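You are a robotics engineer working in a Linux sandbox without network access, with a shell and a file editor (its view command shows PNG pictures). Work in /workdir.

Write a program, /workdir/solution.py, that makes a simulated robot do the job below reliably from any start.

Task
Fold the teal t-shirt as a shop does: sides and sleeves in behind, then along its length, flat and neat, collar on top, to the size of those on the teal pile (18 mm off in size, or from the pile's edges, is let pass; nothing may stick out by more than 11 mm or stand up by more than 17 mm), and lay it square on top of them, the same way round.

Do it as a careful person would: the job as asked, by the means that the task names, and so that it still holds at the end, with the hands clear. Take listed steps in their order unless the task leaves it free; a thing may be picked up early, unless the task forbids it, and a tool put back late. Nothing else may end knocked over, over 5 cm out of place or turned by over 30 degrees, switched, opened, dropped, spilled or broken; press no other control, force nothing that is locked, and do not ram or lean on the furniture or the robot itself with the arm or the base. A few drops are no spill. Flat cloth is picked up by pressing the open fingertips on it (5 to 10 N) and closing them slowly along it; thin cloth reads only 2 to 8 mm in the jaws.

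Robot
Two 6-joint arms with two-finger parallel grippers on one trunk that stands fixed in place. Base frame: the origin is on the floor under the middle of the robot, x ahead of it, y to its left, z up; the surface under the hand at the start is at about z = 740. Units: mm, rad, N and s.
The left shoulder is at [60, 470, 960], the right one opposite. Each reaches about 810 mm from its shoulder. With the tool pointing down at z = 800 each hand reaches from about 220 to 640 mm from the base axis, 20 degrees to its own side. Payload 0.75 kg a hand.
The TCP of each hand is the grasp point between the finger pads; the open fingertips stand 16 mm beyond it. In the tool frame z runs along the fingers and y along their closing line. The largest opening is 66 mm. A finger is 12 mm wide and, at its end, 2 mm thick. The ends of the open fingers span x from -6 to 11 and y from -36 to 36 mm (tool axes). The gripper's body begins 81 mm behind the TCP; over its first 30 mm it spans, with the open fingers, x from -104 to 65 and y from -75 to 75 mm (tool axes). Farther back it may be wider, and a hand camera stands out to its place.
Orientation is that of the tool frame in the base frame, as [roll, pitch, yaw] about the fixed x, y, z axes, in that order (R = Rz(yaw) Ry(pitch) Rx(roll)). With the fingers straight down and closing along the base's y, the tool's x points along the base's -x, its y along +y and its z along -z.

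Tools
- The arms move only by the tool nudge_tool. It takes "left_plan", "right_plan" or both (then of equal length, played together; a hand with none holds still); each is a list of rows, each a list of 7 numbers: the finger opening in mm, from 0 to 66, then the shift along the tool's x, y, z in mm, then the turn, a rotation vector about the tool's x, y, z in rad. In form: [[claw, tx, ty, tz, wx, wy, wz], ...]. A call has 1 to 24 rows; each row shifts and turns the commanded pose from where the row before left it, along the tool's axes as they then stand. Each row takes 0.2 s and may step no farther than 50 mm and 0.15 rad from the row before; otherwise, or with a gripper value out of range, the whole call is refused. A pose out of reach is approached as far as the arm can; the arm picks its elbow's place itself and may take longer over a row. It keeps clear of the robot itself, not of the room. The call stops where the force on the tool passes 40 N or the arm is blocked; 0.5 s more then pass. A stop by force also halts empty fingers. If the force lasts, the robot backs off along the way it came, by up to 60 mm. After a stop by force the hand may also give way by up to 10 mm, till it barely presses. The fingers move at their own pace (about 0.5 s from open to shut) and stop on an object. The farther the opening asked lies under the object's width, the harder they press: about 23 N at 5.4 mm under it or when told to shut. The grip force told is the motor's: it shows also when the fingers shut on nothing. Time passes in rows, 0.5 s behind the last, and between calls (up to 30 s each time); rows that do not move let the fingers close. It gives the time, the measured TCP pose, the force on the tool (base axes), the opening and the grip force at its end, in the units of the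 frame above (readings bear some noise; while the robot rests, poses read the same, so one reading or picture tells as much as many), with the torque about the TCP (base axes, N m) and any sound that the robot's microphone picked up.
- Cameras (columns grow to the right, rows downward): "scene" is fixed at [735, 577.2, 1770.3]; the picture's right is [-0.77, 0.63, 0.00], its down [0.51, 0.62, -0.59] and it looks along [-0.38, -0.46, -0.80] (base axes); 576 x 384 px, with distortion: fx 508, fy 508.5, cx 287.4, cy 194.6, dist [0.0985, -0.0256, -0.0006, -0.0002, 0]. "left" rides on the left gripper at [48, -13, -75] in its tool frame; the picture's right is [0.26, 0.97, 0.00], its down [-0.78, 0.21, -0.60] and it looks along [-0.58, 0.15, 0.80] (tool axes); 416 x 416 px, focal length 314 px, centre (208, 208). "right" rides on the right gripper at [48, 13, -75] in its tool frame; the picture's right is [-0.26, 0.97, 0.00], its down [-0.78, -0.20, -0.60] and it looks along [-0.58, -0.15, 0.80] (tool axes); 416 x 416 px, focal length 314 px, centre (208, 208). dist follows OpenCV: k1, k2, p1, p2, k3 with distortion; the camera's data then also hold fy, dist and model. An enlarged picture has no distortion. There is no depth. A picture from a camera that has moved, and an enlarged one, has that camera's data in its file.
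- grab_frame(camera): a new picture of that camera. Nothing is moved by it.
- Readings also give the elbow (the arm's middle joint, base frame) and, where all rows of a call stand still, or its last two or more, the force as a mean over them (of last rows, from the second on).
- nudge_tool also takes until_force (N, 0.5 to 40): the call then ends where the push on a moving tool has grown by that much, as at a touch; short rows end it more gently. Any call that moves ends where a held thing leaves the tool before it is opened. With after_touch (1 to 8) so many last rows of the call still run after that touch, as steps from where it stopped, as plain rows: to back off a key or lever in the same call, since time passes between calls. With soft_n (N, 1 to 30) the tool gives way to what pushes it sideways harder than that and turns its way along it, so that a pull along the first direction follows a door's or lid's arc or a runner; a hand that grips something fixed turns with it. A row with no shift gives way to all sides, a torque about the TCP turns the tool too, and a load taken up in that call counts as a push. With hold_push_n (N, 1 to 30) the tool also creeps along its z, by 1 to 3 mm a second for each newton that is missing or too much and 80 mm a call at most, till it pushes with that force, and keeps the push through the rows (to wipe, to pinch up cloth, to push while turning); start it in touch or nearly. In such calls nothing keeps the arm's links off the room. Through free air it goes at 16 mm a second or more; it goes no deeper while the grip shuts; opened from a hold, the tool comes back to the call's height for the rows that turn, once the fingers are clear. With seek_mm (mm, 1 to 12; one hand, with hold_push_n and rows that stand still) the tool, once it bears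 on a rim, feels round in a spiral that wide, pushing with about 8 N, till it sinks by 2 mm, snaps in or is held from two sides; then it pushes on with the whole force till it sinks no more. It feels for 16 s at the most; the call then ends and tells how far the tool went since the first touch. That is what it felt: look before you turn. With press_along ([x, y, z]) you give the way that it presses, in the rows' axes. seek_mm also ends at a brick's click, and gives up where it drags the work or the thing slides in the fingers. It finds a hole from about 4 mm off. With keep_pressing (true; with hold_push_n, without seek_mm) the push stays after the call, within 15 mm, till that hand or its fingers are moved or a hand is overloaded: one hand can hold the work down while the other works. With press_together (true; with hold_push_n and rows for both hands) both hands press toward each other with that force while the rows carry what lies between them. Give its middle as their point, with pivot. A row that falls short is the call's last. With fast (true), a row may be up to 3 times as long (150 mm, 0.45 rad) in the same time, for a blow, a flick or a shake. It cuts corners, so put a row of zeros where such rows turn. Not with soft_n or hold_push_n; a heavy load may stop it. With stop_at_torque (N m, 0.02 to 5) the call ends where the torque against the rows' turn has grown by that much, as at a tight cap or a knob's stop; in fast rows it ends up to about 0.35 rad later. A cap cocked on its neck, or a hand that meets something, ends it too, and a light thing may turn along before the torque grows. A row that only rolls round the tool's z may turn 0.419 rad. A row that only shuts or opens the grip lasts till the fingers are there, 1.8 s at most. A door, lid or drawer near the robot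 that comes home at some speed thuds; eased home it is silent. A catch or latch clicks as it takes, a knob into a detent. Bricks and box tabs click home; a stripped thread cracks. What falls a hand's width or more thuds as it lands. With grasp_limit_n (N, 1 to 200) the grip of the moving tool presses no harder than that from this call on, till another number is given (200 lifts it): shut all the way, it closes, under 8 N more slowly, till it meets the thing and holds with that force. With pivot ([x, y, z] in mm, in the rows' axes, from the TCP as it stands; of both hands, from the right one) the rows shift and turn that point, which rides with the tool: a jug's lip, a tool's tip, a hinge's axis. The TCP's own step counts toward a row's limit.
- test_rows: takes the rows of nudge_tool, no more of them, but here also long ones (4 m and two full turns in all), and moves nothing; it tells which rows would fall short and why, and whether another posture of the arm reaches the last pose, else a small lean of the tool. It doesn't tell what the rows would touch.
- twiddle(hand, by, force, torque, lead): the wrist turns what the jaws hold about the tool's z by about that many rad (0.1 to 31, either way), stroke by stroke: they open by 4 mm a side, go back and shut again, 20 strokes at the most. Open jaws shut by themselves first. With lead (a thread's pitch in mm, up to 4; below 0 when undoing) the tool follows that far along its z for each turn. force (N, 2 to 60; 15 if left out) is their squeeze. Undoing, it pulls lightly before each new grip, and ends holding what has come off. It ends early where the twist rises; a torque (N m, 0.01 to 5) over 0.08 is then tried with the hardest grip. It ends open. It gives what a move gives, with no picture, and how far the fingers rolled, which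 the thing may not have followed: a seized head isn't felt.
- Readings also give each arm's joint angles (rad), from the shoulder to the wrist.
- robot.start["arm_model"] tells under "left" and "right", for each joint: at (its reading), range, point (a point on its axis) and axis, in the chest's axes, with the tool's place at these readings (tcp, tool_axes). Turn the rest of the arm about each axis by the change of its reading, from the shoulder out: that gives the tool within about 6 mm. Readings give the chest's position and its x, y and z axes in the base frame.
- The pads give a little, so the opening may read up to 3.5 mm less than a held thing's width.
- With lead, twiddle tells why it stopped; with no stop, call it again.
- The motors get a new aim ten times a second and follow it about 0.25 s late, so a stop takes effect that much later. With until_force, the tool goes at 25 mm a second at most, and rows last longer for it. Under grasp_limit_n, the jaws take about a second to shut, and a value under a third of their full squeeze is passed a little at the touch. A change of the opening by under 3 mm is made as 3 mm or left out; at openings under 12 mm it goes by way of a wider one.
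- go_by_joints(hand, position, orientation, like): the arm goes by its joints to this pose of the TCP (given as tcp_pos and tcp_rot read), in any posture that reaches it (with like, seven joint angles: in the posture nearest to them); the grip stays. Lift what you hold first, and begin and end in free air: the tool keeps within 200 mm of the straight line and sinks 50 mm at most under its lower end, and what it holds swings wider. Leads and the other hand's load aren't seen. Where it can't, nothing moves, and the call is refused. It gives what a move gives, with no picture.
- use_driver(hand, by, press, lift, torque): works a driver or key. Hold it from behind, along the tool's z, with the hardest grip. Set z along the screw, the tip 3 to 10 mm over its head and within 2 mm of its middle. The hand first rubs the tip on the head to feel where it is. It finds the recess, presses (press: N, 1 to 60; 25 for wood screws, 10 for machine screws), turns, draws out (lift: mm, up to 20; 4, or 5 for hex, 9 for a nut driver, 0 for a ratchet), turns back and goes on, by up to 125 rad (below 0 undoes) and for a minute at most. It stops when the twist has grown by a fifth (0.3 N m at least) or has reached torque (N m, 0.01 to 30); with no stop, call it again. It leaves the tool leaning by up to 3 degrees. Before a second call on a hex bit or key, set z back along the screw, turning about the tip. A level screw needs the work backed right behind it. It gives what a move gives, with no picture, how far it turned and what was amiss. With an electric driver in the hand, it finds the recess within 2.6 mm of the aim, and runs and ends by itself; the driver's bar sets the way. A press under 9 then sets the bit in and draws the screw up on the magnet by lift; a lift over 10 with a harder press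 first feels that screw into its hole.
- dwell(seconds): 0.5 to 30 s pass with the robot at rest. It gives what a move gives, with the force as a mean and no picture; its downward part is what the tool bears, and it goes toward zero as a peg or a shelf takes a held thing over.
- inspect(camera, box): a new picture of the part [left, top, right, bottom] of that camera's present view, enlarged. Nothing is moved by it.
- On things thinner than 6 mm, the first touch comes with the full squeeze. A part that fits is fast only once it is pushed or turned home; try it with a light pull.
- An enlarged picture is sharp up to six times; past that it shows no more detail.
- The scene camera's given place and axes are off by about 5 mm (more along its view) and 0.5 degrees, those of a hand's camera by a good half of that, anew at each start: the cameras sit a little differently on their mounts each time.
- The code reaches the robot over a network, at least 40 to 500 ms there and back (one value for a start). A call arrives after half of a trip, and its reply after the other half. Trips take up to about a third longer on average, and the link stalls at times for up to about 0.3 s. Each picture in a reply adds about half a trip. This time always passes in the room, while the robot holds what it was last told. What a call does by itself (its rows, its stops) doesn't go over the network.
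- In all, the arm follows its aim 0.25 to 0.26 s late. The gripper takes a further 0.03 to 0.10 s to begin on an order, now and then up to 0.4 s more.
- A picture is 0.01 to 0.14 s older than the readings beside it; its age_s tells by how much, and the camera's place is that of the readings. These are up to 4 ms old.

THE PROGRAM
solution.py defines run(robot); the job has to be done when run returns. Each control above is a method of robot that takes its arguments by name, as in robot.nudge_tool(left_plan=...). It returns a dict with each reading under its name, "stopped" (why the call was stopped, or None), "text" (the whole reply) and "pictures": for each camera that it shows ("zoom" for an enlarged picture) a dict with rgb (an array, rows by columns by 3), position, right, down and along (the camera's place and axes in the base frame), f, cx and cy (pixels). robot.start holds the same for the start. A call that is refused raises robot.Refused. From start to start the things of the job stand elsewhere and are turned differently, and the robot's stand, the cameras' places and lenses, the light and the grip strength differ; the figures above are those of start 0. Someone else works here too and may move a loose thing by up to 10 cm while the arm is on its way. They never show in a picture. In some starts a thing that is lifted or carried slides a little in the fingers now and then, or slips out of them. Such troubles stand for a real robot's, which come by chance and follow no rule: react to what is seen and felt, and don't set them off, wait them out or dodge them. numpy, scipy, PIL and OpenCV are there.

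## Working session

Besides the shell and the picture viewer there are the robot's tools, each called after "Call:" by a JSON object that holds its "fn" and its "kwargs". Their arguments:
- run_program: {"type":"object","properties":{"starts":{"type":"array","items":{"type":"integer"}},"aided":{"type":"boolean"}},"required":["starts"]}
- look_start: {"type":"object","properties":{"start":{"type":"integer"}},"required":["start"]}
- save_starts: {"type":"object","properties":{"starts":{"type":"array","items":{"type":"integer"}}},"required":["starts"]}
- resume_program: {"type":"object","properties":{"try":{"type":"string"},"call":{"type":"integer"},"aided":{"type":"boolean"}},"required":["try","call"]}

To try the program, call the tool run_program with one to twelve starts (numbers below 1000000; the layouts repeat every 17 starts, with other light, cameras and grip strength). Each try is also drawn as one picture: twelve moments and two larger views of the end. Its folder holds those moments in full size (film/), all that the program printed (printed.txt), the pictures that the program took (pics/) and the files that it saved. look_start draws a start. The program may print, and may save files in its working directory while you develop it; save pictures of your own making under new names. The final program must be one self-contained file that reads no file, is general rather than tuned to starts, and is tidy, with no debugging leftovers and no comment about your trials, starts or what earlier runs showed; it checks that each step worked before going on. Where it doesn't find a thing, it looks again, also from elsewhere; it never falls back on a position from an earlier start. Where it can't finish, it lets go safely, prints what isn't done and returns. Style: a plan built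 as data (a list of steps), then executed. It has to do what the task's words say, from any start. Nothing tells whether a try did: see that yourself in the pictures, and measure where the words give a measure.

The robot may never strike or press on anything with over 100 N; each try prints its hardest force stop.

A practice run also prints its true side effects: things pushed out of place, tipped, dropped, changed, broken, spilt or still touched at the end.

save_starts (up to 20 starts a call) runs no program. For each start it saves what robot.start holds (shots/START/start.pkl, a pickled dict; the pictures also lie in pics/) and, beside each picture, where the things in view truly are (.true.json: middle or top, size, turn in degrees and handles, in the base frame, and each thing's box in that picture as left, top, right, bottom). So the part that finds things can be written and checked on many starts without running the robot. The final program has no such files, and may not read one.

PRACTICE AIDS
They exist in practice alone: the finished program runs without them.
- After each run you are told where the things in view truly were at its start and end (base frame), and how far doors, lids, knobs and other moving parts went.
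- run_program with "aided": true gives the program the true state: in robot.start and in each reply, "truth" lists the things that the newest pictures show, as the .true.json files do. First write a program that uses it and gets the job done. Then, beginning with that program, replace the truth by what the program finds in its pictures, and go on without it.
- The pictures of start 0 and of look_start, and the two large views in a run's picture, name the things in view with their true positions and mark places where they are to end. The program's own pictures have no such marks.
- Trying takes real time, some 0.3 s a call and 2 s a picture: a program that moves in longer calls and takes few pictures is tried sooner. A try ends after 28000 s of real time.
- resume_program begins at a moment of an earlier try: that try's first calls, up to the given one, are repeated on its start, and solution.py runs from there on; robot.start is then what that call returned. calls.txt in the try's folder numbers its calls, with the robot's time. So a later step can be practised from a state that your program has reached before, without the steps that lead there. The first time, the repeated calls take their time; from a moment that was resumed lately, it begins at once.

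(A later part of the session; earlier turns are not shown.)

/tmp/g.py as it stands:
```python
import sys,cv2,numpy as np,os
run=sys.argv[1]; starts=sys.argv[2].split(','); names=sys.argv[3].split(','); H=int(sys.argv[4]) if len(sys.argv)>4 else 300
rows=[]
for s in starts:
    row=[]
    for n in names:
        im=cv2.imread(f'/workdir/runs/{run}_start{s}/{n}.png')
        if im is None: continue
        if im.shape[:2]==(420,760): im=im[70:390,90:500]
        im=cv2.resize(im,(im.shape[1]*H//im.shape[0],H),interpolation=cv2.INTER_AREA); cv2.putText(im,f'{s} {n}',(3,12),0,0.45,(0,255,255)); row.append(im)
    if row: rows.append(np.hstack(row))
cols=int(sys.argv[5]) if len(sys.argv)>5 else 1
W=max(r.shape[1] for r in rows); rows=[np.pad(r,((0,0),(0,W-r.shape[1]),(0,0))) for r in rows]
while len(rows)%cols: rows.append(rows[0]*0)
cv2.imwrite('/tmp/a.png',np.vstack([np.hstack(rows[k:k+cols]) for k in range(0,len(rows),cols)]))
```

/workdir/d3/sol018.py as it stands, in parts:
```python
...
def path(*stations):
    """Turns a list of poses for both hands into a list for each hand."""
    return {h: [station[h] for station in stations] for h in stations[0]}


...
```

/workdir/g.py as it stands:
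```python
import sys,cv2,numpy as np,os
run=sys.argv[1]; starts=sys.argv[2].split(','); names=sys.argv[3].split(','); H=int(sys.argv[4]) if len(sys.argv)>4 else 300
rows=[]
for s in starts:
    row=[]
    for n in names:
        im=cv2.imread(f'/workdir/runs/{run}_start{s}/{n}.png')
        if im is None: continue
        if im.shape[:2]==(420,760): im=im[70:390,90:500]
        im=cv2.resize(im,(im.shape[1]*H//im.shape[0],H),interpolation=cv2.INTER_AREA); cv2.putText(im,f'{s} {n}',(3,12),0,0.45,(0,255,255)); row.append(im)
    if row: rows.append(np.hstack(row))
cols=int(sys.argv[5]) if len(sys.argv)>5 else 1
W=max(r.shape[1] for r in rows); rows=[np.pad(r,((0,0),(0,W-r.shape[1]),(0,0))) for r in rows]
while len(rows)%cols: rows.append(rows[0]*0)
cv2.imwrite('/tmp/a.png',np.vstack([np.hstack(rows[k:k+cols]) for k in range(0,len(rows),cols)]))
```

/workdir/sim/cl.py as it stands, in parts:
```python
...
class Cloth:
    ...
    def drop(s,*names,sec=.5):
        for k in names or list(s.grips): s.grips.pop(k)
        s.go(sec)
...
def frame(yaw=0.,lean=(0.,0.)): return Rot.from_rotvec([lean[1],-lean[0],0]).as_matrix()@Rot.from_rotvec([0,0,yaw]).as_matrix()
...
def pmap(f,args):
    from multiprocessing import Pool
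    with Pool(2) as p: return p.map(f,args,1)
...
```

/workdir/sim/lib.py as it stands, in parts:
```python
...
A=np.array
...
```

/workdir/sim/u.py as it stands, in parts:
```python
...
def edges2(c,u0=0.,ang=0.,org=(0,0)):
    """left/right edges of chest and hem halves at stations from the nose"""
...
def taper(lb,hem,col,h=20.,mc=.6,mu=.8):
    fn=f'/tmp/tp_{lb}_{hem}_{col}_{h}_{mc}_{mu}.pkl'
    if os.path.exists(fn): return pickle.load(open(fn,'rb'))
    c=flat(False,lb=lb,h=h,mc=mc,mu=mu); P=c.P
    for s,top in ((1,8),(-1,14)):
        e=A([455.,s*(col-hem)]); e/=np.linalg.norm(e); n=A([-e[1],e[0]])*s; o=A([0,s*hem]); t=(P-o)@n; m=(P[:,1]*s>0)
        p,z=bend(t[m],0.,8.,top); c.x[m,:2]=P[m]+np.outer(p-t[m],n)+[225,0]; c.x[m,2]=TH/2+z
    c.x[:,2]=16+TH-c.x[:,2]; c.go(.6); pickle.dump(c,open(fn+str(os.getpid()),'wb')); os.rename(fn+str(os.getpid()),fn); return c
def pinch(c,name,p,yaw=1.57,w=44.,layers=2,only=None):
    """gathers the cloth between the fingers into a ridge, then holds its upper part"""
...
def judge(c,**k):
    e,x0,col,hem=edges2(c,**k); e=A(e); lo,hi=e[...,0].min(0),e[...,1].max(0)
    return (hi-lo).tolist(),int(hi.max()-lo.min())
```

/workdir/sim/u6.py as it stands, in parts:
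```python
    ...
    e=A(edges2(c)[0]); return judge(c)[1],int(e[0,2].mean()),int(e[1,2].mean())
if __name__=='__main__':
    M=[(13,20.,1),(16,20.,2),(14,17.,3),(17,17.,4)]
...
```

```bash
cd /workdir/sim; cat > u7.py <<'E'
from u import *
import sys
def job(k):
    (dL,dR,inset,col),lb,h,seed=k; r=np.random.default_rng(seed)
    c=taper(lb,100,col,h); X=225+234; y=(100+col)/2-inset; e=r.normal(0,1.5,(2,2)); P={n:A([X,s*y])+e[i] for i,(n,s) in enumerate(S.items())}
    d=dict(L=dL,R=dR)
    for n in S: pinch(c,n,P[n],1.57)
    c.go(.3); Q=lambda x,z,f=0,l=0:{n:(A([P[n][0]-X+x,P[n][1],z]),frame(1.57,(l,-S[n]*np.sign(d[n])*max(abs(d[n])-f,0)))) for n in S}
    c.path([Q(X+24,60,9),Q(X+84,170,9),Q(X+120,260,9),Q(X+120,261,0)]); c.go(1.5); E=X+120-236
    c.path([Q(E+dx,z,f,.3*dx/210) for dx,z,f in ((210,203,.1),(151,138,.2),(85,74,.3),(38,38,.3),(0,18,.3))],150); c.go(.3); c.drop()
    e=A(edges2(c)[0]); return judge(c)[0][0],judge(c)[1],int(e[0,2].mean()),int(e[1,2].mean()),int(c.x[:,2].max())
if __name__=='__main__':
    M=[(13,20.,1),(16,20.,2),(14,17.,3),(17,17.,4)]
    for v in eval(sys.argv[1]):
        print(v,pmap(job,[(v,*m) for m in M]),flush=True)
E
time python3 u7.py "((0,0,42,90),(.7,.7,42,90),(.95,.95,42,90),(.95,.7,42,90),(.95,0,42,90),(.95,.7,32,90),(.95,.7,42,97),(.7,.7,52,97))"
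```

```text
(0, 0, 42, 90) [(194, 218, -10, -2, 31), (198, 221, -8, -6, 42), (195, 209, 2, -1, 27), (196, 218, 3, 6, 37)]
(0.7, 0.7, 42, 90) [(201, 206, -3, 1, 36), (197, 224, -19, -6, 38), (199, 219, -3, -6, 25), (199, 221, 3, -2, 26)]
(0.95, 0.95, 42, 90) [(201, 214, -10, 9, 44), (195, 228, -7, -6, 40), (199, 220, 0, -4, 24), (199, 226, 3, -2, 30)]
(0.95, 0.7, 42, 90) [(196, 224, -9, 7, 41), (200, 230, -10, -6, 37), (195, 218, 5, 2, 25), (200, 221, 9, 0, 28)]
(0.95, 0, 42, 90) [(201, 217, -7, -1, 34), (199, 220, -8, -1, 41), (197, 214, 0, 0, 26), (201, 232, 3, 0, 25)]
(0.95, 0.7, 32, 90) [(197, 237, 16, -2, 35), (202, 233, -1, -2, 50), (199, 237, 5, -9, 29), (197, 235, 11, 1, 30)]
(0.95, 0.7, 42, 97) [(200, 210, 14, 8, 35), (203, 218, 7, -4, 34), (200, 224, 0, 0, 25), (201, 234, 8, 7, 27)]
(0.7, 0.7, 52, 97) [(201, 209, 16, 9, 35), (199, 199, -2, -3, 37), (202, 209, 10, 10, 37), (202, 216, 5, -8, 32)]
real	1m41.831s
user	3m6.947s
sys	0m0.862s
```

```bash
cd /workdir/sim; cat > u6.py <<'E'
from u import *
import sys
def job(k):
    (oL,oR,inset,col,w),lb,h,seed=k; r=np.random.default_rng(seed)
    c=taper(lb,100,col,h); X=225+234; y=(100+col)/2-inset; e=r.normal(0,1.5,(2,2)); P={n:A([X,s*y])+e[i] for i,(n,s) in enumerate(S.items())}
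    off=dict(L=oL,R=oR)
    for n in S: pinch(c,n,P[n],1.57+off[n],w)
    c.go(.3); Q=lambda x,z,f=0,l=0:{n:(A([P[n][0]-X+x,P[n][1],z]),frame(1.57,(l,-S[n]*max(.7-f,0)))) for n in S}
    c.path([Q(X+24,60,9),Q(X+84,170,9),Q(X+120,260,9),Q(X+120,261,0)]); c.go(1.5); E=X+120-236
    c.path([Q(E+dx,z,f,.3*dx/210) for dx,z,f in ((210,203,.1),(151,138,.2),(85,74,.3),(38,38,.3),(0,18,.3))],150); c.go(.3); c.drop()
    e=A(edges2(c)[0]); return judge(c)[1],int(np.ptp(e[0,2])),int(np.ptp(e[1,2])),int(e[0,2].mean()-e[1,2].mean()),int(c.x[:,2].max())
if __name__=='__main__':
    M=[(13,20.,1),(16,20.,2),(14,17.,3),(17,17.,4)]
    for v in eval(sys.argv[1]):
        print(v,pmap(job,[(v,*m) for m in M]),flush=True)
E
time python3 u6.py "((0,0,46,94,44),(.3,0,46,94,44),(.2,-.2,46,94,44),(-.2,.2,46,94,44),(0,.3,46,94,44),(.3,.3,46,94,44),(.2,-.2,36,94,44),(-.2,.2,36,94,44))"
```

```text
(0, 0, 46, 94, 44) [(209, 196, 192, -2, 31), (210, 210, 156, 12, 35), (207, 204, 174, 13, 25), (220, 218, 167, 9, 23)]
(0.3, 0, 46, 94, 44) [(203, 199, 189, 2, 32), (223, 223, 185, 12, 28), (201, 188, 191, 2, 29), (206, 203, 184, -1, 28)]
(0.2, -0.2, 46, 94, 44) [(204, 191, 198, 0, 34), (244, 244, 180, 1, 29), (205, 202, 156, 14, 32), (220, 215, 175, 10, 33)]
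(-0.2, 0.2, 46, 94, 44) [(202, 187, 123, 5, 42), (232, 225, 171, 12, 27), (208, 205, 178, 2, 33), (220, 220, 172, 3, 26)]
(0, 0.3, 46, 94, 44) [(225, 208, 187, -19, 34), (223, 223, 197, 5, 41), (210, 205, 182, 9, 25), (227, 227, 188, 9, 27)]
(0.3, 0.3, 46, 94, 44) [(219, 185, 197, -25, 35), (217, 215, 178, -7, 29), (202, 201, 189, 4, 25), (228, 228, 180, 6, 32)]
(0.2, -0.2, 36, 94, 44) [(230, 230, 160, 17, 50), (249, 249, 184, 24, 34), (242, 242, 176, 15, 29), (249, 249, 182, -4, 23)]
(-0.2, 0.2, 36, 94, 44) [(215, 215, 124, 3, 37), (228, 228, 170, 3, 28), (227, 227, 169, 24, 27), (263, 263, 168, -6, 24)]
real	1m44.217s
user	3m13.505s
sys	0m0.682s
```

```bash
cd /workdir; for s in 0 1 2 4 5 6 7 9 11 13 15 16; do echo "== $s $(grep -h '^layout' runs/018_start$s/log.txt | grep -o "'halves.*'wipe2': [0-9]*" | tr -d "'")"; grep -h "^F0\|^F1" runs/018_start$s/log.txt | tr -d '.' | tr -s ' ' | cut -c1-230; grep -h -B3 "^F1" runs/018_start$s/log.txt | grep -o "top_z': [0-9.]*"; done
```

```text
== 0 halves: (103, 103), wipe1: 14, short: 3, apex: 142, lean2: 0.0, wipe2: 24
F0 [297 127] [-0106 0994] [ 2 2 -0 -0 -0 -0 -1 -0 -1 -1 1 1 1 1 -1 0 0 0 2 2] [277 276 275 272 273 273 272 273 273] [-251 229] [ -88 -101]
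== 1 halves: (103, 103), wipe1: 14, short: 3, apex: 142, lean2: -0.25, wipe2: 12
F0 [301 128] [-0098 0995] [ 1 1 1 1 1 -1 -1 -1 -1 -1 1 -1 1 1 1 -1 -1 -0 1 -0] [266 267 267 267 265 265 266 267 267] [-248 231] [-86 -90]
F1 [ 418 -110] [-0078 0997] [187 187 186 185 183 183 185 185 187 189 191 193 195 195 195 197 195] [ -0 478] [165 1]
top_z': 768.0
== 2 halves: (100, 107), wipe1: 14, short: 3, apex: 142, lean2: 0.0, wipe2: 24
== 4 halves: (100, 107), wipe1: 14, short: 9, apex: 142, lean2: -0.25, wipe2: 12
F0 [302 128] [-0132 0991] [ 2 1 -0 -1 -1 -1 0 1 1 0 -0 -1 -0 -0 -1 -1 -0 1 2 2] [268 268 266 263 262 262 262 262 260] [-246 239] [-83 -98]
F1 [ 434 -101] [-0151 0989] [201 194 194 191 188 186 184 185 186 185 185 184 183 181 182 184 187] [ -0 482] [167 -3]
top_z': 773.0
== 5 halves: (103, 103), wipe1: 14, short: 9, apex: 142, lean2: 0.0, wipe2: 24
F0 [295 127] [-0117 0993] [ 2 2 2 -1 -1 -1 -3 -2 -2 -1 1 3 2 0 2 -1 -1 -1 -2 0] [280 280 276 278 275 274 274 274 275] [-248 229] [-84 -99]
F1 [ 424 -109] [-0135 0991] [184 186 217 218 200 180 170 174 178 187 186 189 190 190 192 192 192] [ -0 481] [168 -5]
top_z': 772.0
== 6 halves: (103, 103), wipe1: 14, short: 9, apex: 142, lean2: -0.25, wipe2: 12
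F0 [298 127] [-0113 0994] [ 2 4 2 1 -1 -1 -2 -2 -2 -2 -0 -1 1 0 1 0 2 2 2 -1] [272 271 269 268 267 268 266 264 262] [-256 223] [ -98 -101]
F1 [ 421 -117] [-0117 0993] [188 186 186 182 181 178 176 176 175 176 179 181 183 186 191 194 193] [ 0 481] [165 -9]
top_z': 775.0
== 7 halves: (100, 107), wipe1: 22, short: 3, apex: 142, lean2: 0.0, wipe2: 24
F0 [300 128] [-0131 0991] [ 4 2 1 -0 -1 -1 -1 -1 -1 -1 -0 1 0 -0 -1 -0 0 1 1 0] [264 264 262 261 260 261 262 260 261] [-246 231] [-82 -92]
F1 [ 434 -100] [-0116 0993] [203 200 197 196 193 192 192 190 191 190 190 192 192 192 191 190 185] [ 0 477] [167 -1]
top_z': 769.0
== 9 halves: (100, 107), wipe1: 22, short: 3, apex: 142, lean2: -0.25, wipe2: 12
F0 [294 127] [-0127 0992] [ 1 0 2 -1 -1 -2 -0 -1 -1 -2 1 1 1 -0 -1 1 1 -0 1 1] [268 266 266 265 266 266 264 266 262] [-252 221] [-92 -95]
F1 [ 421 -113] [-0139 099 ] [192 190 188 185 179 176 176 175 174 178 179 180 182 184 186 190 188] [ -0 475] [164 -2]
top_z': 776.0
== 11 halves: (103, 103), wipe1: 22, short: 3, apex: 142, lean2: 0.0, wipe2: 24
F0 [297 127] [-0109 0994] [ 0 1 0 -1 0 0 0 -0 -0 1 -1 -1 -1 0 -1 -1 -0 1 2 2] [266 266 265 264 262 263 265 266 264] [-249 229] [-86 -94]
F1 [ 425 -109] [-0104 0995] [197 199 199 198 195 195 197 198 197 195 197 198 198 200 202 203 201] [ 0 477] [165 1]
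top_z': 766.0
== 13 halves: (103, 103), wipe1: 22, short: 9, apex: 142, lean2: -0.25, wipe2: 12
F0 [301 128] [-0117 0993] [ 2 1 1 1 0 0 -0 -1 -1 -1 -0 -0 -0 -1 -1 0 0 2 2 1] [275 274 272 272 272 270 270 268 265] [-249 230] [-87 -96]
F1 [ 423 -108] [-0114 0993] [185 188 185 182 180 179 179 179 178 180 181 182 183 187 187 190 189] [ -0 479] [167 -3]
top_z': 773.0
== 15 halves: (100, 107), wipe1: 22, short: 9, apex: 142, lean2: 0.0, wipe2: 24
F0 [301 128] [-0038 0999] [11 5 4 1 1 -2 -3 -4 -4 -5 -2 -1 0 -0 1 0 2 5 6 7] [272 272 268 268 264 264 264 260 260] [-245 238] [ -82 -102]
F1 [ 414 -114] [-0053 0999] [210 209 203 202 199 198 196 195 196 194 196 194 196 196 198 196 192] [ -0 479] [167 -6]
top_z': 765.0
== 16 halves: (100, 107), wipe1: 22, short: 9, apex: 142, lean2: -0.25, wipe2: 12
F0 [304 128] [-0129 0992] [ 5 2 2 1 -1 -2 -1 -1 -2 -2 -1 -1 -0 -0 1 0 2 3 3 4] [264 264 262 262 260 260 260 260 260] [-245 235] [-80 -93]
F1 [ 432 -102] [-0135 0991] [200 196 190 188 188 187 188 188 188 188 187 189 190 190 192 192 188] [ 0 478] [166 1]
top_z': 773.0
```

```bash
cd /workdir; python3 g.py 018 0,4,7,11,13,15 f0,f1 330 2; cat sim/twin.py
```

```text
"""mock robot with the surrogate cloth, rendered cameras and clearance checks"""
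import sys,os; sys.path[:0]=['/workdir','/workdir/sim']
from cl import *
import solution as P, pickle
np.set_printoptions(suppress=True,precision=2,linewidth=200)
Z=np.array([0,0,740.]); FL=np.diag([-1.,1,-1])
def parts(h,gap):
    s=-1 if h=='left' else 1; g=gap/2
    d=dict(tips=[(x,y*(g+3),16) for x in(-6,11) for y in(-1,1)],fing=[(x*k,y*(g+3+19*k),16-76*k) for x in(-15,15) for y in(-1,1) for k in (.25,.5,1)],rail=[(x,y*max(55,g+42),z) for x in(-20,20) for y in(-1,0,1) for z in(-81,-111)],
      brk=[(x,y*35,z) for x in (-104,-60) for y in(-1,0,1) for z in(-81,-111)],cam=[(x,13*s+y*22,z) for x,z in((65,-70),(75,-100),(40,-65)) for y in(-1,1)],wrist=[(x*35,y*35,z) for x in(-1,1) for y in(-1,1) for z in(-150,-200)])
    return np.vstack(list(d.values())).astype(float),sum([[k]*len(v) for k,v in d.items()],[])
class Twin:
    class Refused(Exception): pass
    def __init__(s,cloth,pile,seed=0):
        s.start=pickle.load(open('/workdir/shots/0/start.pkl','rb')); s.c=cloth; s.pile=np.array(pile,float); s.t=0; s.seen=set(); s.j={}; s.out=[]; s.rng=np.random.default_rng(seed)
        s.p={h:(np.array(s.start[h+'_tcp_pos'],float),Rot.from_euler('xyz',s.start[h+'_tcp_rot']).as_matrix()) for h in P.HANDS}; s.g={'left':66,'right':66}; s.floor={h:0 for h in P.HANDS}
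    def say(s,key,*a):
        key=(key,int(s.t/6))
        if key not in s.seen: s.seen.add(key); s.out.append(' '.join(map(str,('  t',round(s.t),*key[0],*a))))
    def real(s,h):
        p,R=s.p[h]; low=(p+16*R[:,2])[2]-740; return p+[0,0,max(0,2-low)],R
    def reading(s):
        r={'time_s':round(s.t,1),'stopped':None,'text':'','pictures':{}}
        for h in s.p:
            p,R=s.real(h); r[h+'_tcp_pos']=list(p); r[h+'_tcp_rot']=list(Rot.from_matrix(R).as_euler('xyz')); r[h+'_ft_force']=[0,0,0]; r[h+'_finger_gap']=max((2.7 if len(s.c.grips[h]['idx'])<5 else 6.5) if h in s.c.grips else 0,s.g[h])
        return r
    def tip(s,h): p,R=s.real(h); return p+16*R[:,2]-Z,R@FL
    def check(s):
        pts={}
        for h in s.p:
            p,R=s.real(h); q=P.pose_of(h,p,R); j=P.joints(h,q); L,names=parts(h,s.g[h]); X=pts[h]=p+L@R.T
            if j is None or j[2]<0.3 or j[1]>1.2217 or abs(j[5])>3.05 or j[4]>2.19 or abs(j[3])>3.05: s.say(('UNREACH',h),q.round(2),None if j is None else j.round(2))
            elif h in s.j and np.abs(j-s.j[h]).max()>0.5: s.say(('JUMP',h),q.round(2),s.j[h].round(2),j.round(2))
            if j is not None: s.j[h]=j
            d=np.hypot(np.maximum(X[:,0]-170,0),np.maximum(X[:,2]-830,0))
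            if d.min()<12: s.say(('BEAM',h,names[d.argmin()]),round(d.min()),q.round(2))
            k=16+X[16:,2].argmin()
            if X[k,2]<750: s.say(('TABLE',h,names[k]),round(X[k,2]),q.round(2))
            loc=P.spin(X[:,:2]-s.pile[:2],-s.pile[2]); ins=(np.abs(loc)<[125,110]).all(1)&(X[:,2]<785)
            if ins.any() and not s.pushing: s.say(('PILE',h,names[np.flatnonzero(ins)[0]]),q.round(2))
        D=np.linalg.norm(pts['left'][:,None]-pts['right'],axis=2)
        if D.min()<35: i,k=np.unravel_index(D.argmin(),D.shape); s.say(('HANDS',names[i],names[k]),round(D.min()))
    pushing=False
    def nudge_tool(s,left_plan=None,right_plan=None,**kw):
        plans={h:p for h,p in (('left',left_plan),('right',right_plan)) if p is not None}; n=len(next(iter(plans.values()))); c=s.c; w0=dict(s.g); assert 1<=n<=24
        for k in range(n):
            for h,pl in plans.items():
                r=pl[k]; assert len(pl)==n and np.linalg.norm(r[1:4])<=50 and np.linalg.norm(r[4:])<=0.15 and 0<=r[0]<=66,r
                p,R=s.p[h]; s.p[h]=(p+R@r[1:4],R@Rot.from_rotvec(r[4:]).as_matrix()); s.g[h]=r[0]
                if r[0]>14 and h in c.grips: c.drop(h,sec=.3)
            s.t+=.2; s.check()
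            if c.grips and 'hold_push_n' not in kw: c.go(.2,**{h:s.tip(h) for h in c.grips})
        if 'hold_push_n' in kw:
            s.t+=5
            for h in plans:
                p,R=s.tip(h); e=s.rng.normal(0,s.noise,2)
                try: c.grab(h,p[:2]+e,R,w0[h],1 if w0[h]<46 else 2); c.grips[h]['p']=np.array([*p[:2],c.grips[h]['p'][2]])
                except Exception as e: s.say(('EMPTY',h),p)
            c.go(.3)
        elif c.grips or s.had: c.go(.4)
        s.had=bool(c.grips); s.t+=.7; return s.reading()
    had=False; noise=0.
    def render(s,eye,C,f,size):
        im=np.full((size[1],size[0],3),(150,105,70),'u1'); x=s.c.x+Z; T=s.c.T
        def px(X): d=(X-eye)@C; return np.round((d[:,:2]/np.maximum(d[:,2:],5)*f+np.array(size)/2-.5)*16).astype('i4')
        B=s.pile[:2]+P.spin(np.array([[1,1],[1,-1],[-1,-1],[-1,1]])*[119.,105],s.pile[2]); V=np.array([[*b,z] for z in (750,776) for b in B])
        if (((V-eye)@C)[:,2]>50).all(): cv2.fillConvexPoly(im,cv2.convexHull(px(V)),(70,135,110),cv2.LINE_AA,4)
        N=np.cross(x[T[:,1]]-x[T[:,0]],x[T[:,2]]-x[T[:,0]]); N/=np.linalg.norm(N,axis=1)[:,None]; U=px(x); M=x[T].mean(1); near=((M-eye)*N).sum(1)
        for k in np.argsort(M[:,2]):
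            cv2.fillConvexPoly(im,U[T[k]],tuple(float(v) for v in (np.array([80,150,120.]) if near[k]<0 else np.array([85,140,118.]))*(.5+.55*abs(N[k]@[.3,.3,.9]))),cv2.LINE_8,4)
            if np.linalg.norm(s.c.P[T[k]].mean(0)-[310,0])<42 and near[k]<0: cv2.fillConvexPoly(im,U[T[k]],(240,230,170),cv2.LINE_8,4)
        return im
    def truth(s): return [dict(name='teal t-shirt',centre=[0,0,0],own_corners=[list(s.c.pt(p)+Z) for p in ((0,175),(0,-175),(358,-272),(358,272))],neck=list(s.c.pt((465,0))+Z),top_z=round(s.c.x[:,2].max()+740))]
    def inspect(s,camera,box):
        s.c.snap('',35,215,size=300,scale=.55); return {'pictures':{'zoom':{'rgb':s.c.frames[-1][...,::-1]}},'truth':s.truth()}
    def grab_frame(s,camera):
        if camera=='scene': return {'truth':s.truth(),'pictures':{'scene':{'rgb':np.zeros((384,576,3),'u1')}}}
        p,R=s.real(camera); c,A=P.CAMERA[camera]; u,_,v=np.linalg.svd(A); C=R@u@v; s.t+=.3
        return {'pictures':{camera:dict(rgb=s.render(p+R@c,C,314.5,(416,416)),position=p+R@c,right=C[:,0],down=C[:,1],along=C[:,2],f=314.5,cx=208,cy=208)}}
HOME={2:(415,-638,-.42),0:(518,-534,-.14),1:(455,-520,.55),3:(415,-638,-.42),4:(391,-682,.52),5:(423,-674,-.23),6:(375,-698,.3),7:(401,-412,-.25),9:(509,-528,-.1),11:(449,-387,-.42),13:(455,-571,-.35),15:(532,-600,.5),16:(495,-508,.54)}[ WARN:0@0.033] global loadsave.cpp:275 findDecoder imread_('/workdir/runs/018_start0/f1.png'): can't open/read file: check file path/integrity
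```

View /tmp/a.png

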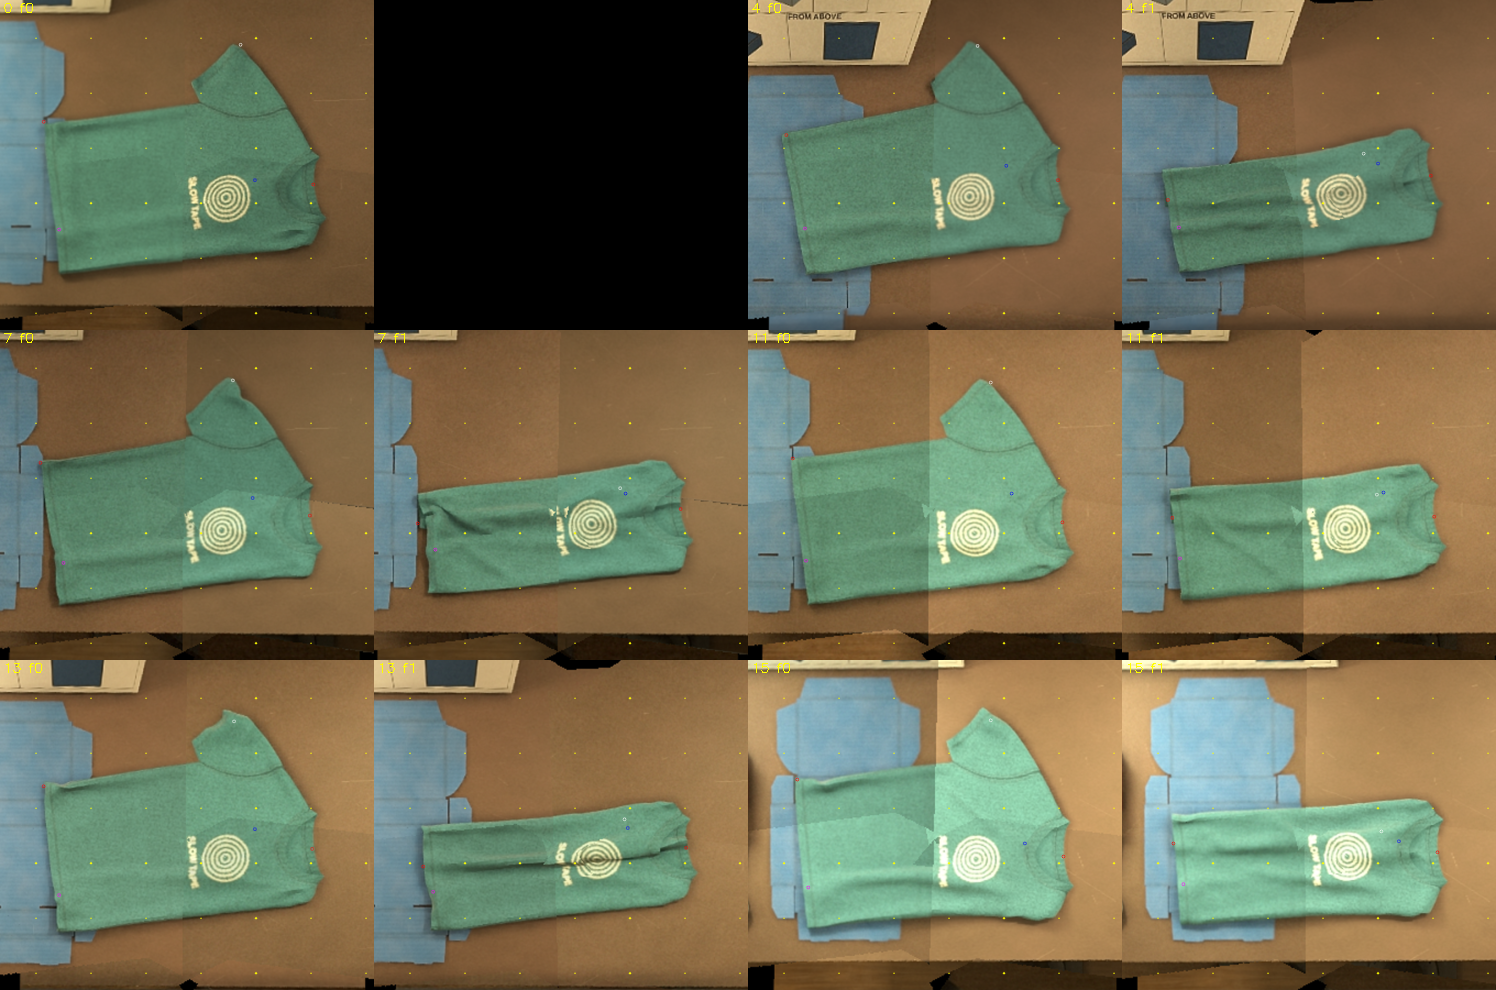

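```bash
cd /workdir; head -c 1500 runs/018_start11/calls.txt; echo; cat runs/018_start*/calls.txt | grep -i -o ".\{80\}reach.\{120\}" | head -8; cat runs/018_start*/calls.txt | grep -i -c "reach"; cat errs.py; cat runs/018_start2/printed.txt; grep -h "TROUBLE\|CRASH\|^M4\|^M5" runs/018_start*/log.txt | cut -c1-170
```

```text
1 5.0 s nudge_tool
2 5.1 s grab_frame
3 5.2 s grab_frame
4 10.0 s nudge_tool
5 10.1 s grab_frame
6 10.2 s grab_frame
7 11.6 s nudge_tool
8 11.7 s grab_frame
9 11.8 s grab_frame
10 14.2 s nudge_tool
11 14.3 s grab_frame
12 14.4 s grab_frame
13 18.0 s nudge_tool
14 18.1 s grab_frame
15 18.2 s grab_frame
16 19.8 s nudge_tool
17 19.9 s grab_frame
18 20.0 s grab_frame
19 21.2 s nudge_tool
20 21.3 s grab_frame
21 21.4 s grab_frame
22 22.8 s nudge_tool
23 22.8 s grab_frame
24 22.9 s grab_frame
25 30.9 s nudge_tool
26 31.7 s nudge_tool
27 31.8 s grab_frame
28 37.3 s nudge_tool
29 38.6 s nudge_tool
30 45.8 s nudge_tool
31 51.2 s nudge_tool
32 56.6 s nudge_tool
33 58.6 s nudge_tool
34 59.3 s nudge_tool
35 59.4 s grab_frame
36 64.7 s nudge_tool
37 72.1 s nudge_tool
38 73.5 s nudge_tool
39 78.2 s nudge_tool
40 83.8 s nudge_tool
41 83.9 s grab_frame
42 88.5 s nudge_tool
43 91.5 s nudge_tool
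44 93.2 s nudge_tool
45 96.2 s nudge_tool
46 100.0 s nudge_tool
47 101.8 s nudge_tool
48 103.2 s nudge_tool
49 108.4 s nudge_tool
50 108.5 s grab_frame
51 108.5 s grab_frame
52 110.0 s nudge_tool
53 110.2 s grab_frame
54 110.3 s grab_frame
55 110.4 s grab_frame
56 116.3 s nudge_tool
57 117.5 s nudge_tool
58 129.1 s nudge_tool
59 134.5 s nudge_tool
60 135.3 s nudge_tool
61 140.1 s nudge_tool
62 141.1 s nudge_tool
63 142.4 s nudge_tool
64 143.8 s nudge_tool
65 149.4 s nudge_tool
66 150.2 s nudge_tool
67 150.2 s grab_frame
68 150.3 s grab_frame
69 151.8 s nudge_tool
70 151.8 s grab_frame
71 151.9 s grab_f
0
import sys,re
ON=False
for l in open(f'/workdir/runs/{sys.argv[1]}/log.txt'):
    if l.startswith(('STEP','TAKE','PAIR','PUSH','PILE','  SLAB','   pinch','   RECL','TROUBLE')):
        if len(sys.argv)<3 or ON: print(l.rstrip()[:110])
    m=re.match(r' t ([\d.]+) (.*?)\|',l); 
    if m:
        t=float(m[1]); ON=len(sys.argv)<3 or float(sys.argv[2])<=t<=float(sys.argv[3])
        if ON: print(t,m[2].strip()[:14],*[re.sub(r'\s+',' ',p.replace('.]',']').replace('. ',' ').replace('[ ','[').replace(',','').replace('gap ','g').replace('err ','e')).strip() for p in l.split('|')[1:]])
    elif 'ON' not in globals(): ON=False
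lay it flat by its hem: the shirt does not lie flat
lay the shirt out by its sleeves: stopped in row 11 (left hand): the held thing left the tool; the commanded pose is now the measured one
M4 346 128112.0 [276. 172.] [ 282. -174.]
M5 [247.  34.] [ 0.997 -0.082] [356. 352. 351. 351. 353. 353. 353.] 477 [313.   2.]
CRASH Traceback (most recent call last):
M4 336 121428.0 [284. 166.] [ 284. -170.]
M5 [253.  27.] [ 0.995 -0.105] [346. 346. 346. 346. 346. 344. 344.] 465 [305.   0.]
TROUBLE fold the shirt along its length onto the pile the fingers did not get the cloth
M4 342 131552.0 [292. 212.] [ 276. -130.]
M5 [253.  33.] [ 0.997 -0.072] [351. 350. 349. 351. 353. 354. 355.] 473 [308.  -5.]
TROUBLE slide the pile back the pile is not back in its place
M4 342 118128.0 [302. 182.] [ 284. -160.]
M5 [254.  30.] [ 0.995 -0.096] [344. 346. 347. 348. 348. 350. 351.] 470 [307.  -9.]
TROUBLE fold the shirt along its length onto the pile the fingers did not get the cloth
M4 332 120792.0 [282. 176.] [ 272. -156.]
M5 [243.  24.] [ 0.998 -0.06 ] [350. 343. 345. 347. 349. 350. 351.] 482 [317.  -0.]
TROUBLE fold the shirt along its length onto the pile the cloth does not lie where it was laid
M4 346 128780.0 [278. 174.] [ 276. -172.]
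M5 [255.  31.] [ 0.997 -0.071] [349. 347. 347. 349. 349. 350. 350.] 472 [307.   3.]
M4 330 87060.0 [322. 138.] [ 430. -174.]
M5 [234.  17.] [ 0.968 -0.253] [283. 335. 318. 332. 366. 391. 415.] 492 None
TROUBLE lay it flat by its hem the shirt does not lie flat
TROUBLE lay the shirt out by its sleeves stopped in row 11 (left hand): the held thing left the tool; the commanded pose is now the measured one
M4 344 127124.0 [268. 174.] [ 264. -170.]
M5 [252.  37.] [ 0.994 -0.108] [357. 355. 354. 354. 355. 354. 356.] 476 [312.   4.]
TROUBLE slide the pile within reach the pile did not come near enough
M4 334 125480.0 [274. 172.] [ 274. -162.]
M5 [250.  27.] [ 0.995 -0.101] [347. 350. 348. 348. 348. 348. 350.] 469 [306.   1.]
M4 338 128932.0 [280. 158.] [ 278. -180.]
M5 [259.  32.] [ 0.999 -0.047] [350. 348. 348. 348. 350. 350. 352.] 467 [310.   4.]
M4 340 132396.0 [278. 182.] [ 270. -158.]
M5 [256.  32.] [ 0.996 -0.091] [345. 346. 348. 349. 352. 351. 351.] 468 [302.  -5.]
M4 344 122244.0 [296. 170.] [ 294. -174.]
M5 [252.  25.] [ 0.999 -0.043] [340. 342. 344. 346. 348. 350. 348.] 471 [310.  -4.]
TROUBLE slide the pile within reach the pile did not come near enough
```

```bash
cd /workdir; for s in 4 6 9 11 16; do echo == $s; grep -h "^PUSH\|^PILE\|FETCHED\|SLAB\|orce\|STEP slide" runs/018_start$s/log.txt | awk '/SLAB/{if(n++%2)next}1' | tail -22 | cut -c1-200; done | head -120
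```

```text
== 4
PILE [ 314.97 -255.58    0.94] [236. 213.]
  SLAB [314.0, -252.0, 771.0] -36.0
PUSH [ 314.97 -255.58    0.94] [ 412.   -217.68    0.3 ] 96 cost 56 [ 356.  -360.    -0.5]
PILE [ 320.5  -256.5    -0.79] [205. 240.]
PILE [ 314.45 -255.93   -0.63] [214. 238.]
  SLAB [314.0, -252.0, 771.0] -36.0
PUSH [ 314.45 -255.93   -0.63] [ 412.   -217.68    0.3 ] 109 cost 31 [ 332.  -440.    -0.2]
PILE [ 309.6  -452.8    -0.46] [238. 233.]
  SLAB [320.0, -459.0, 771.0] -28.0
PUSH [ 309.6  -452.8    -0.46] [ 412.   -217.68    0.3 ] 228 cost 24 [ 332.  -420.    -0.2]
 t 386.3 stopped in row 4 (right hand): the force on the tool passed its limit at 40 N (the readings are from after the stop); the commanded pose is now the measured one  | r [ 310. -550.  771.] [0.12
PILE [ 324.59 -421.38   -0.29] [234. 235.]
  SLAB [335.0, -422.0, 771.0] -17.0
PUSH [ 324.59 -421.38   -0.29] [ 412.   -217.68    0.3 ] 196 cost 16 [ 412.   -217.68    0.3 ]
 t 408.8 stopped in row 5 (right hand): the force on the tool passed its limit at 40 N (the readings are from after the stop); the commanded pose is now the measured one SHORT | r [ 271. -536.  770.] 
PILE [ 387.48 -363.97    0.61] [149. 278.]
PILE [ 331.47 -410.85    1.29] [233. 232.]
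  SLAB [340.0, -414.0, 771.0] -17.0
PILE [ 331.12 -412.53    1.33] [236. 233.]
  SLAB [340.0, -414.0, 771.0] -17.0
FETCHED [ 331.12 -412.53    1.33] [ 412.   -217.68    0.3 ] 197
  SLAB [340.0, -414.0, 771.0] -17.0
== 6
PUSH [ 448.28 -363.69    0.38] [ 412.   -229.68    0.3 ] 125 cost 2 [ 412.   -229.68    0.3 ]
PILE [ 397.14 -232.34    0.38] [232. 217.]
  SLAB [404.0, -236.0, 750.0] -70.0
FETCHED [ 397.14 -232.34    0.38] [ 412.   -229.68    0.3 ] 14
PILE [ 390.84 -249.44    0.38] [264. 247.]
  SLAB [404.0, -236.0, 750.0] -70.0
STEP slide the pile back
PUSH [ 397.14 -232.34    0.38] [ 526.6  -636.2     0.46] 339 cost 5 [ 526.6  -636.2     0.46]
PILE [ 551.61 -629.58    0.45] [257. 233.]
  SLAB [564.0, -607.0, 750.0] -68.0
PUSH [ 551.61 -629.58    0.45] [ 526.6  -636.2     0.46] 21 cost 22 [ 548.  -560.    -0.2]
PILE [ 544. -578.    0.] [264. 240.]
  SLAB [561.0, -562.0, 750.0] -93.0
PUSH [ 544. -578.    0.] [ 526.6  -636.2     0.46] 58 cost 6 [ 526.6  -636.2     0.46]
PILE [ 553.6  -631.2     0.46] [256. 238.]
  SLAB [565.0, -606.0, 750.0] -68.0
PUSH [ 553.6  -631.2     0.46] [ 526.6  -636.2     0.46] 22 cost 26 [ 548.  -560.    -0.2]
PILE [ 544. -579.    0.] [264. 238.]
  SLAB [561.0, -564.0, 750.0] -93.0
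PUSH [ 544. -579.    0.] [ 526.6  -636.2     0.46] 58 cost 7 [ 526.6  -636.2     0.46]
PILE [ 554.   -632.      0.46] [258. 240.]
  SLAB [565.0, -607.0, 750.0] -68.0
== 9
STEP slide the pile within reach
PILE [ 508.06 -527.26   -0.08] [236. 208.]
  SLAB [509.0, -528.0, 771.0] -95.0
PUSH [ 508.06 -527.26   -0.08] [ 412.   -213.68    0.3 ] 297 cost 5 [ 412.   -213.68    0.3 ]
PILE [ 428.26 -216.67    0.37] [233. 208.]
  SLAB [429.0, -217.0, 771.0] -70.0
PUSH [ 428.26 -216.67    0.37] [ 412.   -213.68    0.3 ] 14 cost 14 [ 440.  -260.     0.4]
PILE [ 442.69 -251.08    0.33] [233. 208.]
  SLAB [443.0, -251.0, 771.0] -72.0
PUSH [ 442.69 -251.08    0.33] [ 412.   -213.68    0.3 ] 43 cost 4 [ 412.   -213.68    0.3 ]
PILE [ 427.2  -204.6     0.32] [232. 214.]
  SLAB [429.0, -208.0, 771.0] -72.0
PUSH [ 427.2  -204.6     0.32] [ 412.   -213.68    0.3 ] 14 cost 15 [ 440.  -260.     0.4]
PILE [ 445.26 -212.35    0.22] [251. 288.]
  SLAB [444.0, -254.0, 771.0] -72.0
PILE [ 445.38 -206.32    0.22] [253. 300.]
  SLAB [444.0, -254.0, 771.0] -72.0
PUSH [ 445.38 -206.32    0.22] [ 412.   -213.68    0.3 ] 28 cost 16 [ 452.  -280.     0.5]
PILE [ 441.8  -263.85    0.33] [236. 254.]
  SLAB [447.0, -287.0, 771.0] -66.0
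FETCHED [ 441.8  -263.85    0.33] [ 412.   -213.68    0.3 ] 52
  SLAB [447.0, -287.0, 771.0] -66.0
== 11
  SLAB [390.0, -275.0, 771.0] -76.0
FETCHED [ 388.06 -274.62    0.26] [ 395.   -262.71    0.2 ] 13
PILE [ 380.4  -280.9     0.29] [248. 229.]
STEP slide the pile back
PUSH [ 388.06 -274.62    0.26] [ 447.88 -385.75   -0.44] 112 cost 13 [ 447.88 -385.75   -0.44]
PILE [ 387.5  -348.95   -0.46] [250. 228.]
  SLAB [398.0, -349.0, 771.0] -117.0
PILE [ 386.35 -349.73   -0.45] [247. 227.]
  SLAB [398.0, -349.0, 771.0] -117.0
PUSH [ 386.35 -349.73   -0.45] [ 447.88 -385.75   -0.44] 57 cost 18 [ 440. -260.   -0.]
PILE [ 417.5  -270.7     0.04] [249. 226.]
PUSH [ 417.5  -270.7     0.04] [ 447.88 -385.75   -0.44] 101 cost 5 [ 447.88 -385.75   -0.44]
PILE [ 411.01 -359.98   -0.46] [248. 228.]
  SLAB [422.0, -361.0, 771.0] -118.0
PUSH [ 411.01 -359.98   -0.46] [ 447.88 -385.75   -0.44] 36 cost 17 [ 464.  -280.    -0.2]
 t 365.5 stopped in row 3 (right hand): the force on the tool passed its limit at 40 N (the readings are from after the stop); the commanded pose is now the measured one SHORT | r [ 343. -480.  759.] 
PILE [ 411.71 -361.63   -0.43] [245. 225.]
  SLAB [422.0, -361.0, 771.0] -118.0
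PILE [ 411.4  -360.2    -0.46] [248. 226.]
PUSH [ 411.4  -360.2    -0.46] [ 447.88 -385.75   -0.44] 36 cost 16 [ 464.  -280.    -0.2]
PILE [ 445.8  -288.4    -0.14] [249. 227.]
  SLAB [456.0, -286.0, 771.0] -100.0
== 16
PILE [ 404.25 -239.91    0.34] [234. 210.]
  SLAB [402.0, -241.0, 771.0] -71.0
PUSH [ 404.25 -239.91    0.34] [ 412.   -223.68    0.3 ] 16 cost 14 [ 404.   -223.68    0.32]
PILE [ 401.34 -227.34    0.34] [232. 210.]
  SLAB [400.0, -229.0, 771.0] -70.0
FETCHED [ 401.34 -227.34    0.34] [ 412.   -223.68    0.3 ] 9
PILE [ 410.71 -244.82    0.42] [258. 246.]
  SLAB [400.0, -229.0, 771.0] -70.0
STEP slide the pile back
PUSH [ 401.34 -227.34    0.34] [ 496.99 -505.78    0.51] 236 cost 3 [ 496.99 -505.78    0.51]
 t 443.1 stopped in row 4 (right hand): the force on the tool passed its limit at 40 N (the readings are from after the stop); the commanded pose is now the measured one SHORT | r [ 425. -333.  760.] 
PILE [ 497.05 -445.68    0.16] [284. 204.]
  SLAB [488.0, -432.0, 771.0] -64.0
PILE [ 501.31 -447.23    0.53] [255. 242.]
  SLAB [488.0, -432.0, 771.0] -64.0
PUSH [ 501.31 -447.23    0.53] [ 496.99 -505.78    0.51] 47 cost 15 [ 476.  -460.     0.6]
PILE [ 474.31 -467.16    0.63] [257. 242.]
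  SLAB [460.0, -453.0, 771.0] -58.0
PUSH [ 474.31 -467.16    0.63] [ 496.99 -505.78    0.51] 37 cost 1 [ 496.99 -505.78    0.51]
PILE [ 501.62 -512.08    0.52] [256. 238.]
  SLAB [489.0, -498.0, 771.0] -64.0
  SLAB [489.0, -498.0, 771.0] -64.0
```

```bash
cd /workdir; for s in 4 6 9 11 16; do for t in $(grep "passed its limit" runs/018_start$s/log.txt | awk '{print $2}'); do echo "== $s"; python3 errs.py 018_start$s $(python3 -c "print($t-9,$t+.5)") | grep -v "SLAB\|PILE" | sed 's/ l \[.*//' | cut -c1-150; done; done; grep -n "def note_move" -A4 d3/dev.py; ls runs/018_start11 runs/018_start11/pics | head -60 | tr '\n' ' '
```

```text
== 4
311.4  r [380 -826 759] [-0.22 0.37 -1.21] e[-21 -15 23] F [0.2 0.4 0.7] g66.0
313.6  r [369 -690 758] [-0.23 0.38 -1.23] e[-23 -16 12] F [2.2 -2.8 1.1] g66.0
315.7  r [376 -584 763] [-0.21 0.37 -1.25] e[-24 -23 10] F [2.3 -5.4 6.1] g66.0
317.7  r [387 -475 763] [-0.18 0.37 -1.27] e[-21 -30 9] F [-0.6 -9.4 16.7] g66.0
319.8 stopped in row r [395 -376 761] [-0.18 0.38 -1.3 ] e[-15 8 6] F [0.2 -0.8 0.7] g66.0
== 4
380.5  r [277 -558 993] [0.37 0.34 0.23] e[-5 10 10] F [0.5 1.3 1.6] g66.0
383.5  r [261 -588 791] [0.21 0.41 1.11] e[-3 8 12] F [0.3 -0.3 0.9] g66.0
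384.5  r [261 -587 776] [0.21 0.41 1.11] e[-7 17 27] F [0.1 0.5 1.1] g66.0
386.3 stopped in row r [310 -550 771] [0.12 0.45 1.29] e[-25 3 29] F [0.8 -0.7 -1.4] g66.0
== 4
403.0  r [280 -530 991] [0.33 0.36 0.28] e[-1 -0 2] F [0.6 -0.1 1.1] g66.0
406.2  r [260 -560 781] [0.14 0.43 1.28] e[1 -4 2] F [-1.1 -0.7 0.7] g66.0
407.2  r [260 -560 778] [0.14 0.43 1.27] e[2 -8 19] F [0.3 -1.0 1.8] g66.0
408.8 stopped in row r [271 -536 770] [0.14 0.42 1.28] e[10 2 16] F [0.0 -0.3 -0.4] g66.0
== 6
300.0  r [563 -772 791] [0.09 0.19 2.03] e[-11 -0 12] F [-1.6 1.6 0.4] g65.6
300.9  r [571 -778 764] [0.15 0.15 2.03] e[-14 -6 14] F [1.5 -0.4 0.6] g65.6
303.3  r [522 -674 768] [-0.2 0.38 1.95] e[-15 -26 17] F [5.6 -5.2 4.7] g65.4
305.2  r [494 -570 770] [-0.16 0.38 1.9 ] e[-7 -33 21] F [4.5 -8.1 7.7] g65.5
307.4 stopped in row r [468 -478 773] [-0.12 0.38 1.86] e[-7 -11 25] F [-2.5 1.4 0.7] g65.6
== 9
254.8 
256.5 
259.6 
   pinch miss left [ 3.5 -0.2  4. ] gap 5.9
   pinch miss right [-3.3 -2.8 -0.4] gap 2.9
261.5  r [295 116 776] [0.54 0.23 0.45] e[-19 -18 1] F [-1.2 1.0 0.1] g56.1
262.8 stopped in row r [299 130 755] [0.53 0.23 0.48] e[-36 -22 -3] F [1.0 5.7 0.8] g56.1
   RECLOSE
== 11
361.0  r [362 -471 975] [0.34 0.39 0.35] e[-1 6 -1] F [0.9 0.5 1.3] g66.0
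363.6  r [339 -479 779] [0.2 0.44 1.11] e[-1 10 1] F [-0.2 0.5 0.6] g66.0
364.3  r [336 -485 759] [0.19 0.44 1.11] e[-4 15 -1] F [-3.9 0.5 8.5] g65.7
365.5 stopped in row r [343 -480 759] [0.2 0.43 1.09] e[-5 7 -2] F [0.9 0.2 0.7] g66.0
== 16
437.1  r [358 -79 780] [0.15 -0.4 -1.22] e[0 7 2] F [-0.2 0.1 0.1] g66.0
438.2  r [357 -85 761] [0.15 -0.4 -1.23] e[0 7 1] F [-0.3 -0.1 1.0] g66.0
440.0  r [388 -204 759] [0.18 -0.39 -1.17] e[1 10 -2] F [0.0 1.9 10.2] g66.0
441.6  r [414 -295 760] [0.21 -0.37 -1.11] e[2 15 -3] F [-0.8 3.2 11.2] g66.0
443.1 stopped in row r [425 -333 760] [0.22 -0.35 -1.07] e[6 4 -3] F [0.0 -1.3 1.3] g66.0
9:def note_move(s,tracks,off):
10-    r=s.reading
11-    with np.printoptions(suppress=True,linewidth=250):
12-        log(' t',r['time_s'],r['stopped'] or '','SHORT' if off>=60 else '',*[f"| {h[0]} {s.where(h)[:3].round(0)} {s.where(h)[3:].round(2)} err {(s.read(h)-s.command[h])[:3].round(0)} F {r[h+'_ft_force']} gap {r[h+'_finger_gap']}" for h in tracks])
13-def keep_view(v):
runs/018_start11: calls.txt f0.png f1.png film film.png g1.png g1h.png g1z.png log.txt m0.png m2.png m4.png m5.png p.png p_1.png p_10.png p_2.png p_3.png p_4.png p_5.png p_6.png p_7.png p_8.png p_9.png pics printed.txt solution.py views.pkl  runs/018_start11/pics: 000_left.json 000_left.png 000_right.json 000_right.png 000_scene.json 000_scene.png 002_left.json 002_left.png 004_right.json 004_right.png 006_left.json 006_left.png 008_right.json 008_right.png 010_left.json 010_left.png 011_right.json 011_right.png 013_left.json 013_left.png 014_right.json 014_right.png 017_left.json 017_left.png 018_right.json 018_right.png 020_left.json 020_left.png 021_right.json 
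```

```bash
cd /workdir; grep -rh -o ".\{0,200\}out of reach.\{0,200\}" runs/*/log.txt runs/*/printed.txt 2>/dev/null | grep -v "lies out of reach" | head -6; echo; grep -rh -o ".\{0,100\}\(fell short\|falls short\|clear of\).\{0,160\}" runs/*/log.txt runs/*/printed.txt | sed 's/[0-9.]\+/N/g' | sort | uniq -c | sort -rn | head -8; python3 - <<'E'
import cv2
im=cv2.imread('/workdir/runs/018_start9/film.png'); print(im.shape); h=im.shape[0]; cv2.imwrite('/tmp/a.png',cv2.resize(im[int(h*.55):],None,fx=.7,fy=.7,interpolation=cv2.INTER_AREA))
E
```

```text
wrist_torque: [0.06, 0.01, -0.03] / left_finger_gap: 2.6 / left_gripper_force: 4.3 / left_joint angles: [0.658, 1.18, 0.0, 0.496, 0.094, 0.887, 0.061] / left_elbow: [297.0, 285.9, 1018.9] / left hand out of reach, approached as far as the arm can: row 2 (row 2: joint 2 at its end (1 is at the shoulder); s
st_torque: [0.04, -0.01, 0.01] / left_finger_gap: 38.0 / left_gripper_force: 0.1 / left_joint angles: [0.707, 1.168, 0.0, 0.436, 0.956, 0.764, -0.904] / left_elbow: [288.1, 276.0, 1023.0] / left hand out of reach, approached as far as the arm can: row 1 (row 1: joint 2 at its end (1 is at the shoulde
_torque: [-0.06, -0.05, -0.01] / left_finger_gap: 38.0 / left_gripper_force: 0.2 / left_joint angles: [0.707, 1.161, 0.0, 0.408, 0.929, 0.782, -0.878] / left_elbow: [286.8, 276.1, 1025.0] / left hand out of reach, approached as far as the arm can: row 1 (row 1: joint 2 at its end (1 is at the should
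ist_torque: [0.02, 0.0, -0.03] / left_finger_gap: 38.0 / left_gripper_force: 0.1 / left_joint angles: [0.707, 1.169, 0.0, 0.419, 0.937, 0.777, -0.883] / left_elbow: [288.1, 276.0, 1021.9] / left hand out of reach, approached as far as the arm can: row 1 (row 1: joint 2 at its end (1 is at the shoulder);
t_torque: [0.01, -0.04, 0.07] / left_finger_gap: 0.0 / left_gripper_force: 26.1 / left_joint angles: [0.469, 0.674, 0.0, 0.272, -0.012, 1.899, -0.805] / left_elbow: [268.0, 363.9, 1157.1] / left hand out of reach, approached as far as the arm can: row 16 (row 16: the arm is stretched; short by 4.0 mm
wrist_torque: [-0.01, 0.01, 0.0] / left_finger_gap: 2.1 / left_gripper_force: 33.3 / left_joint angles: [1.183, 1.23, 0.0, 0.529, 0.161, 0.421, 1.984] / left_elbow: [174.0, 190.1, 1004.0] / left hand out of reach, approached as far as the arm can: row 7 (row 7: joint 2 at its end (1 is at the shoulder)

      7 trouble a hand fell short of its aim
      2     raise Trouble(selfNreading['stopped'] or 'a hand fell short of its aim')
      1 SOFT a hand fell short of its aim
(1000, 1280, 3)
```

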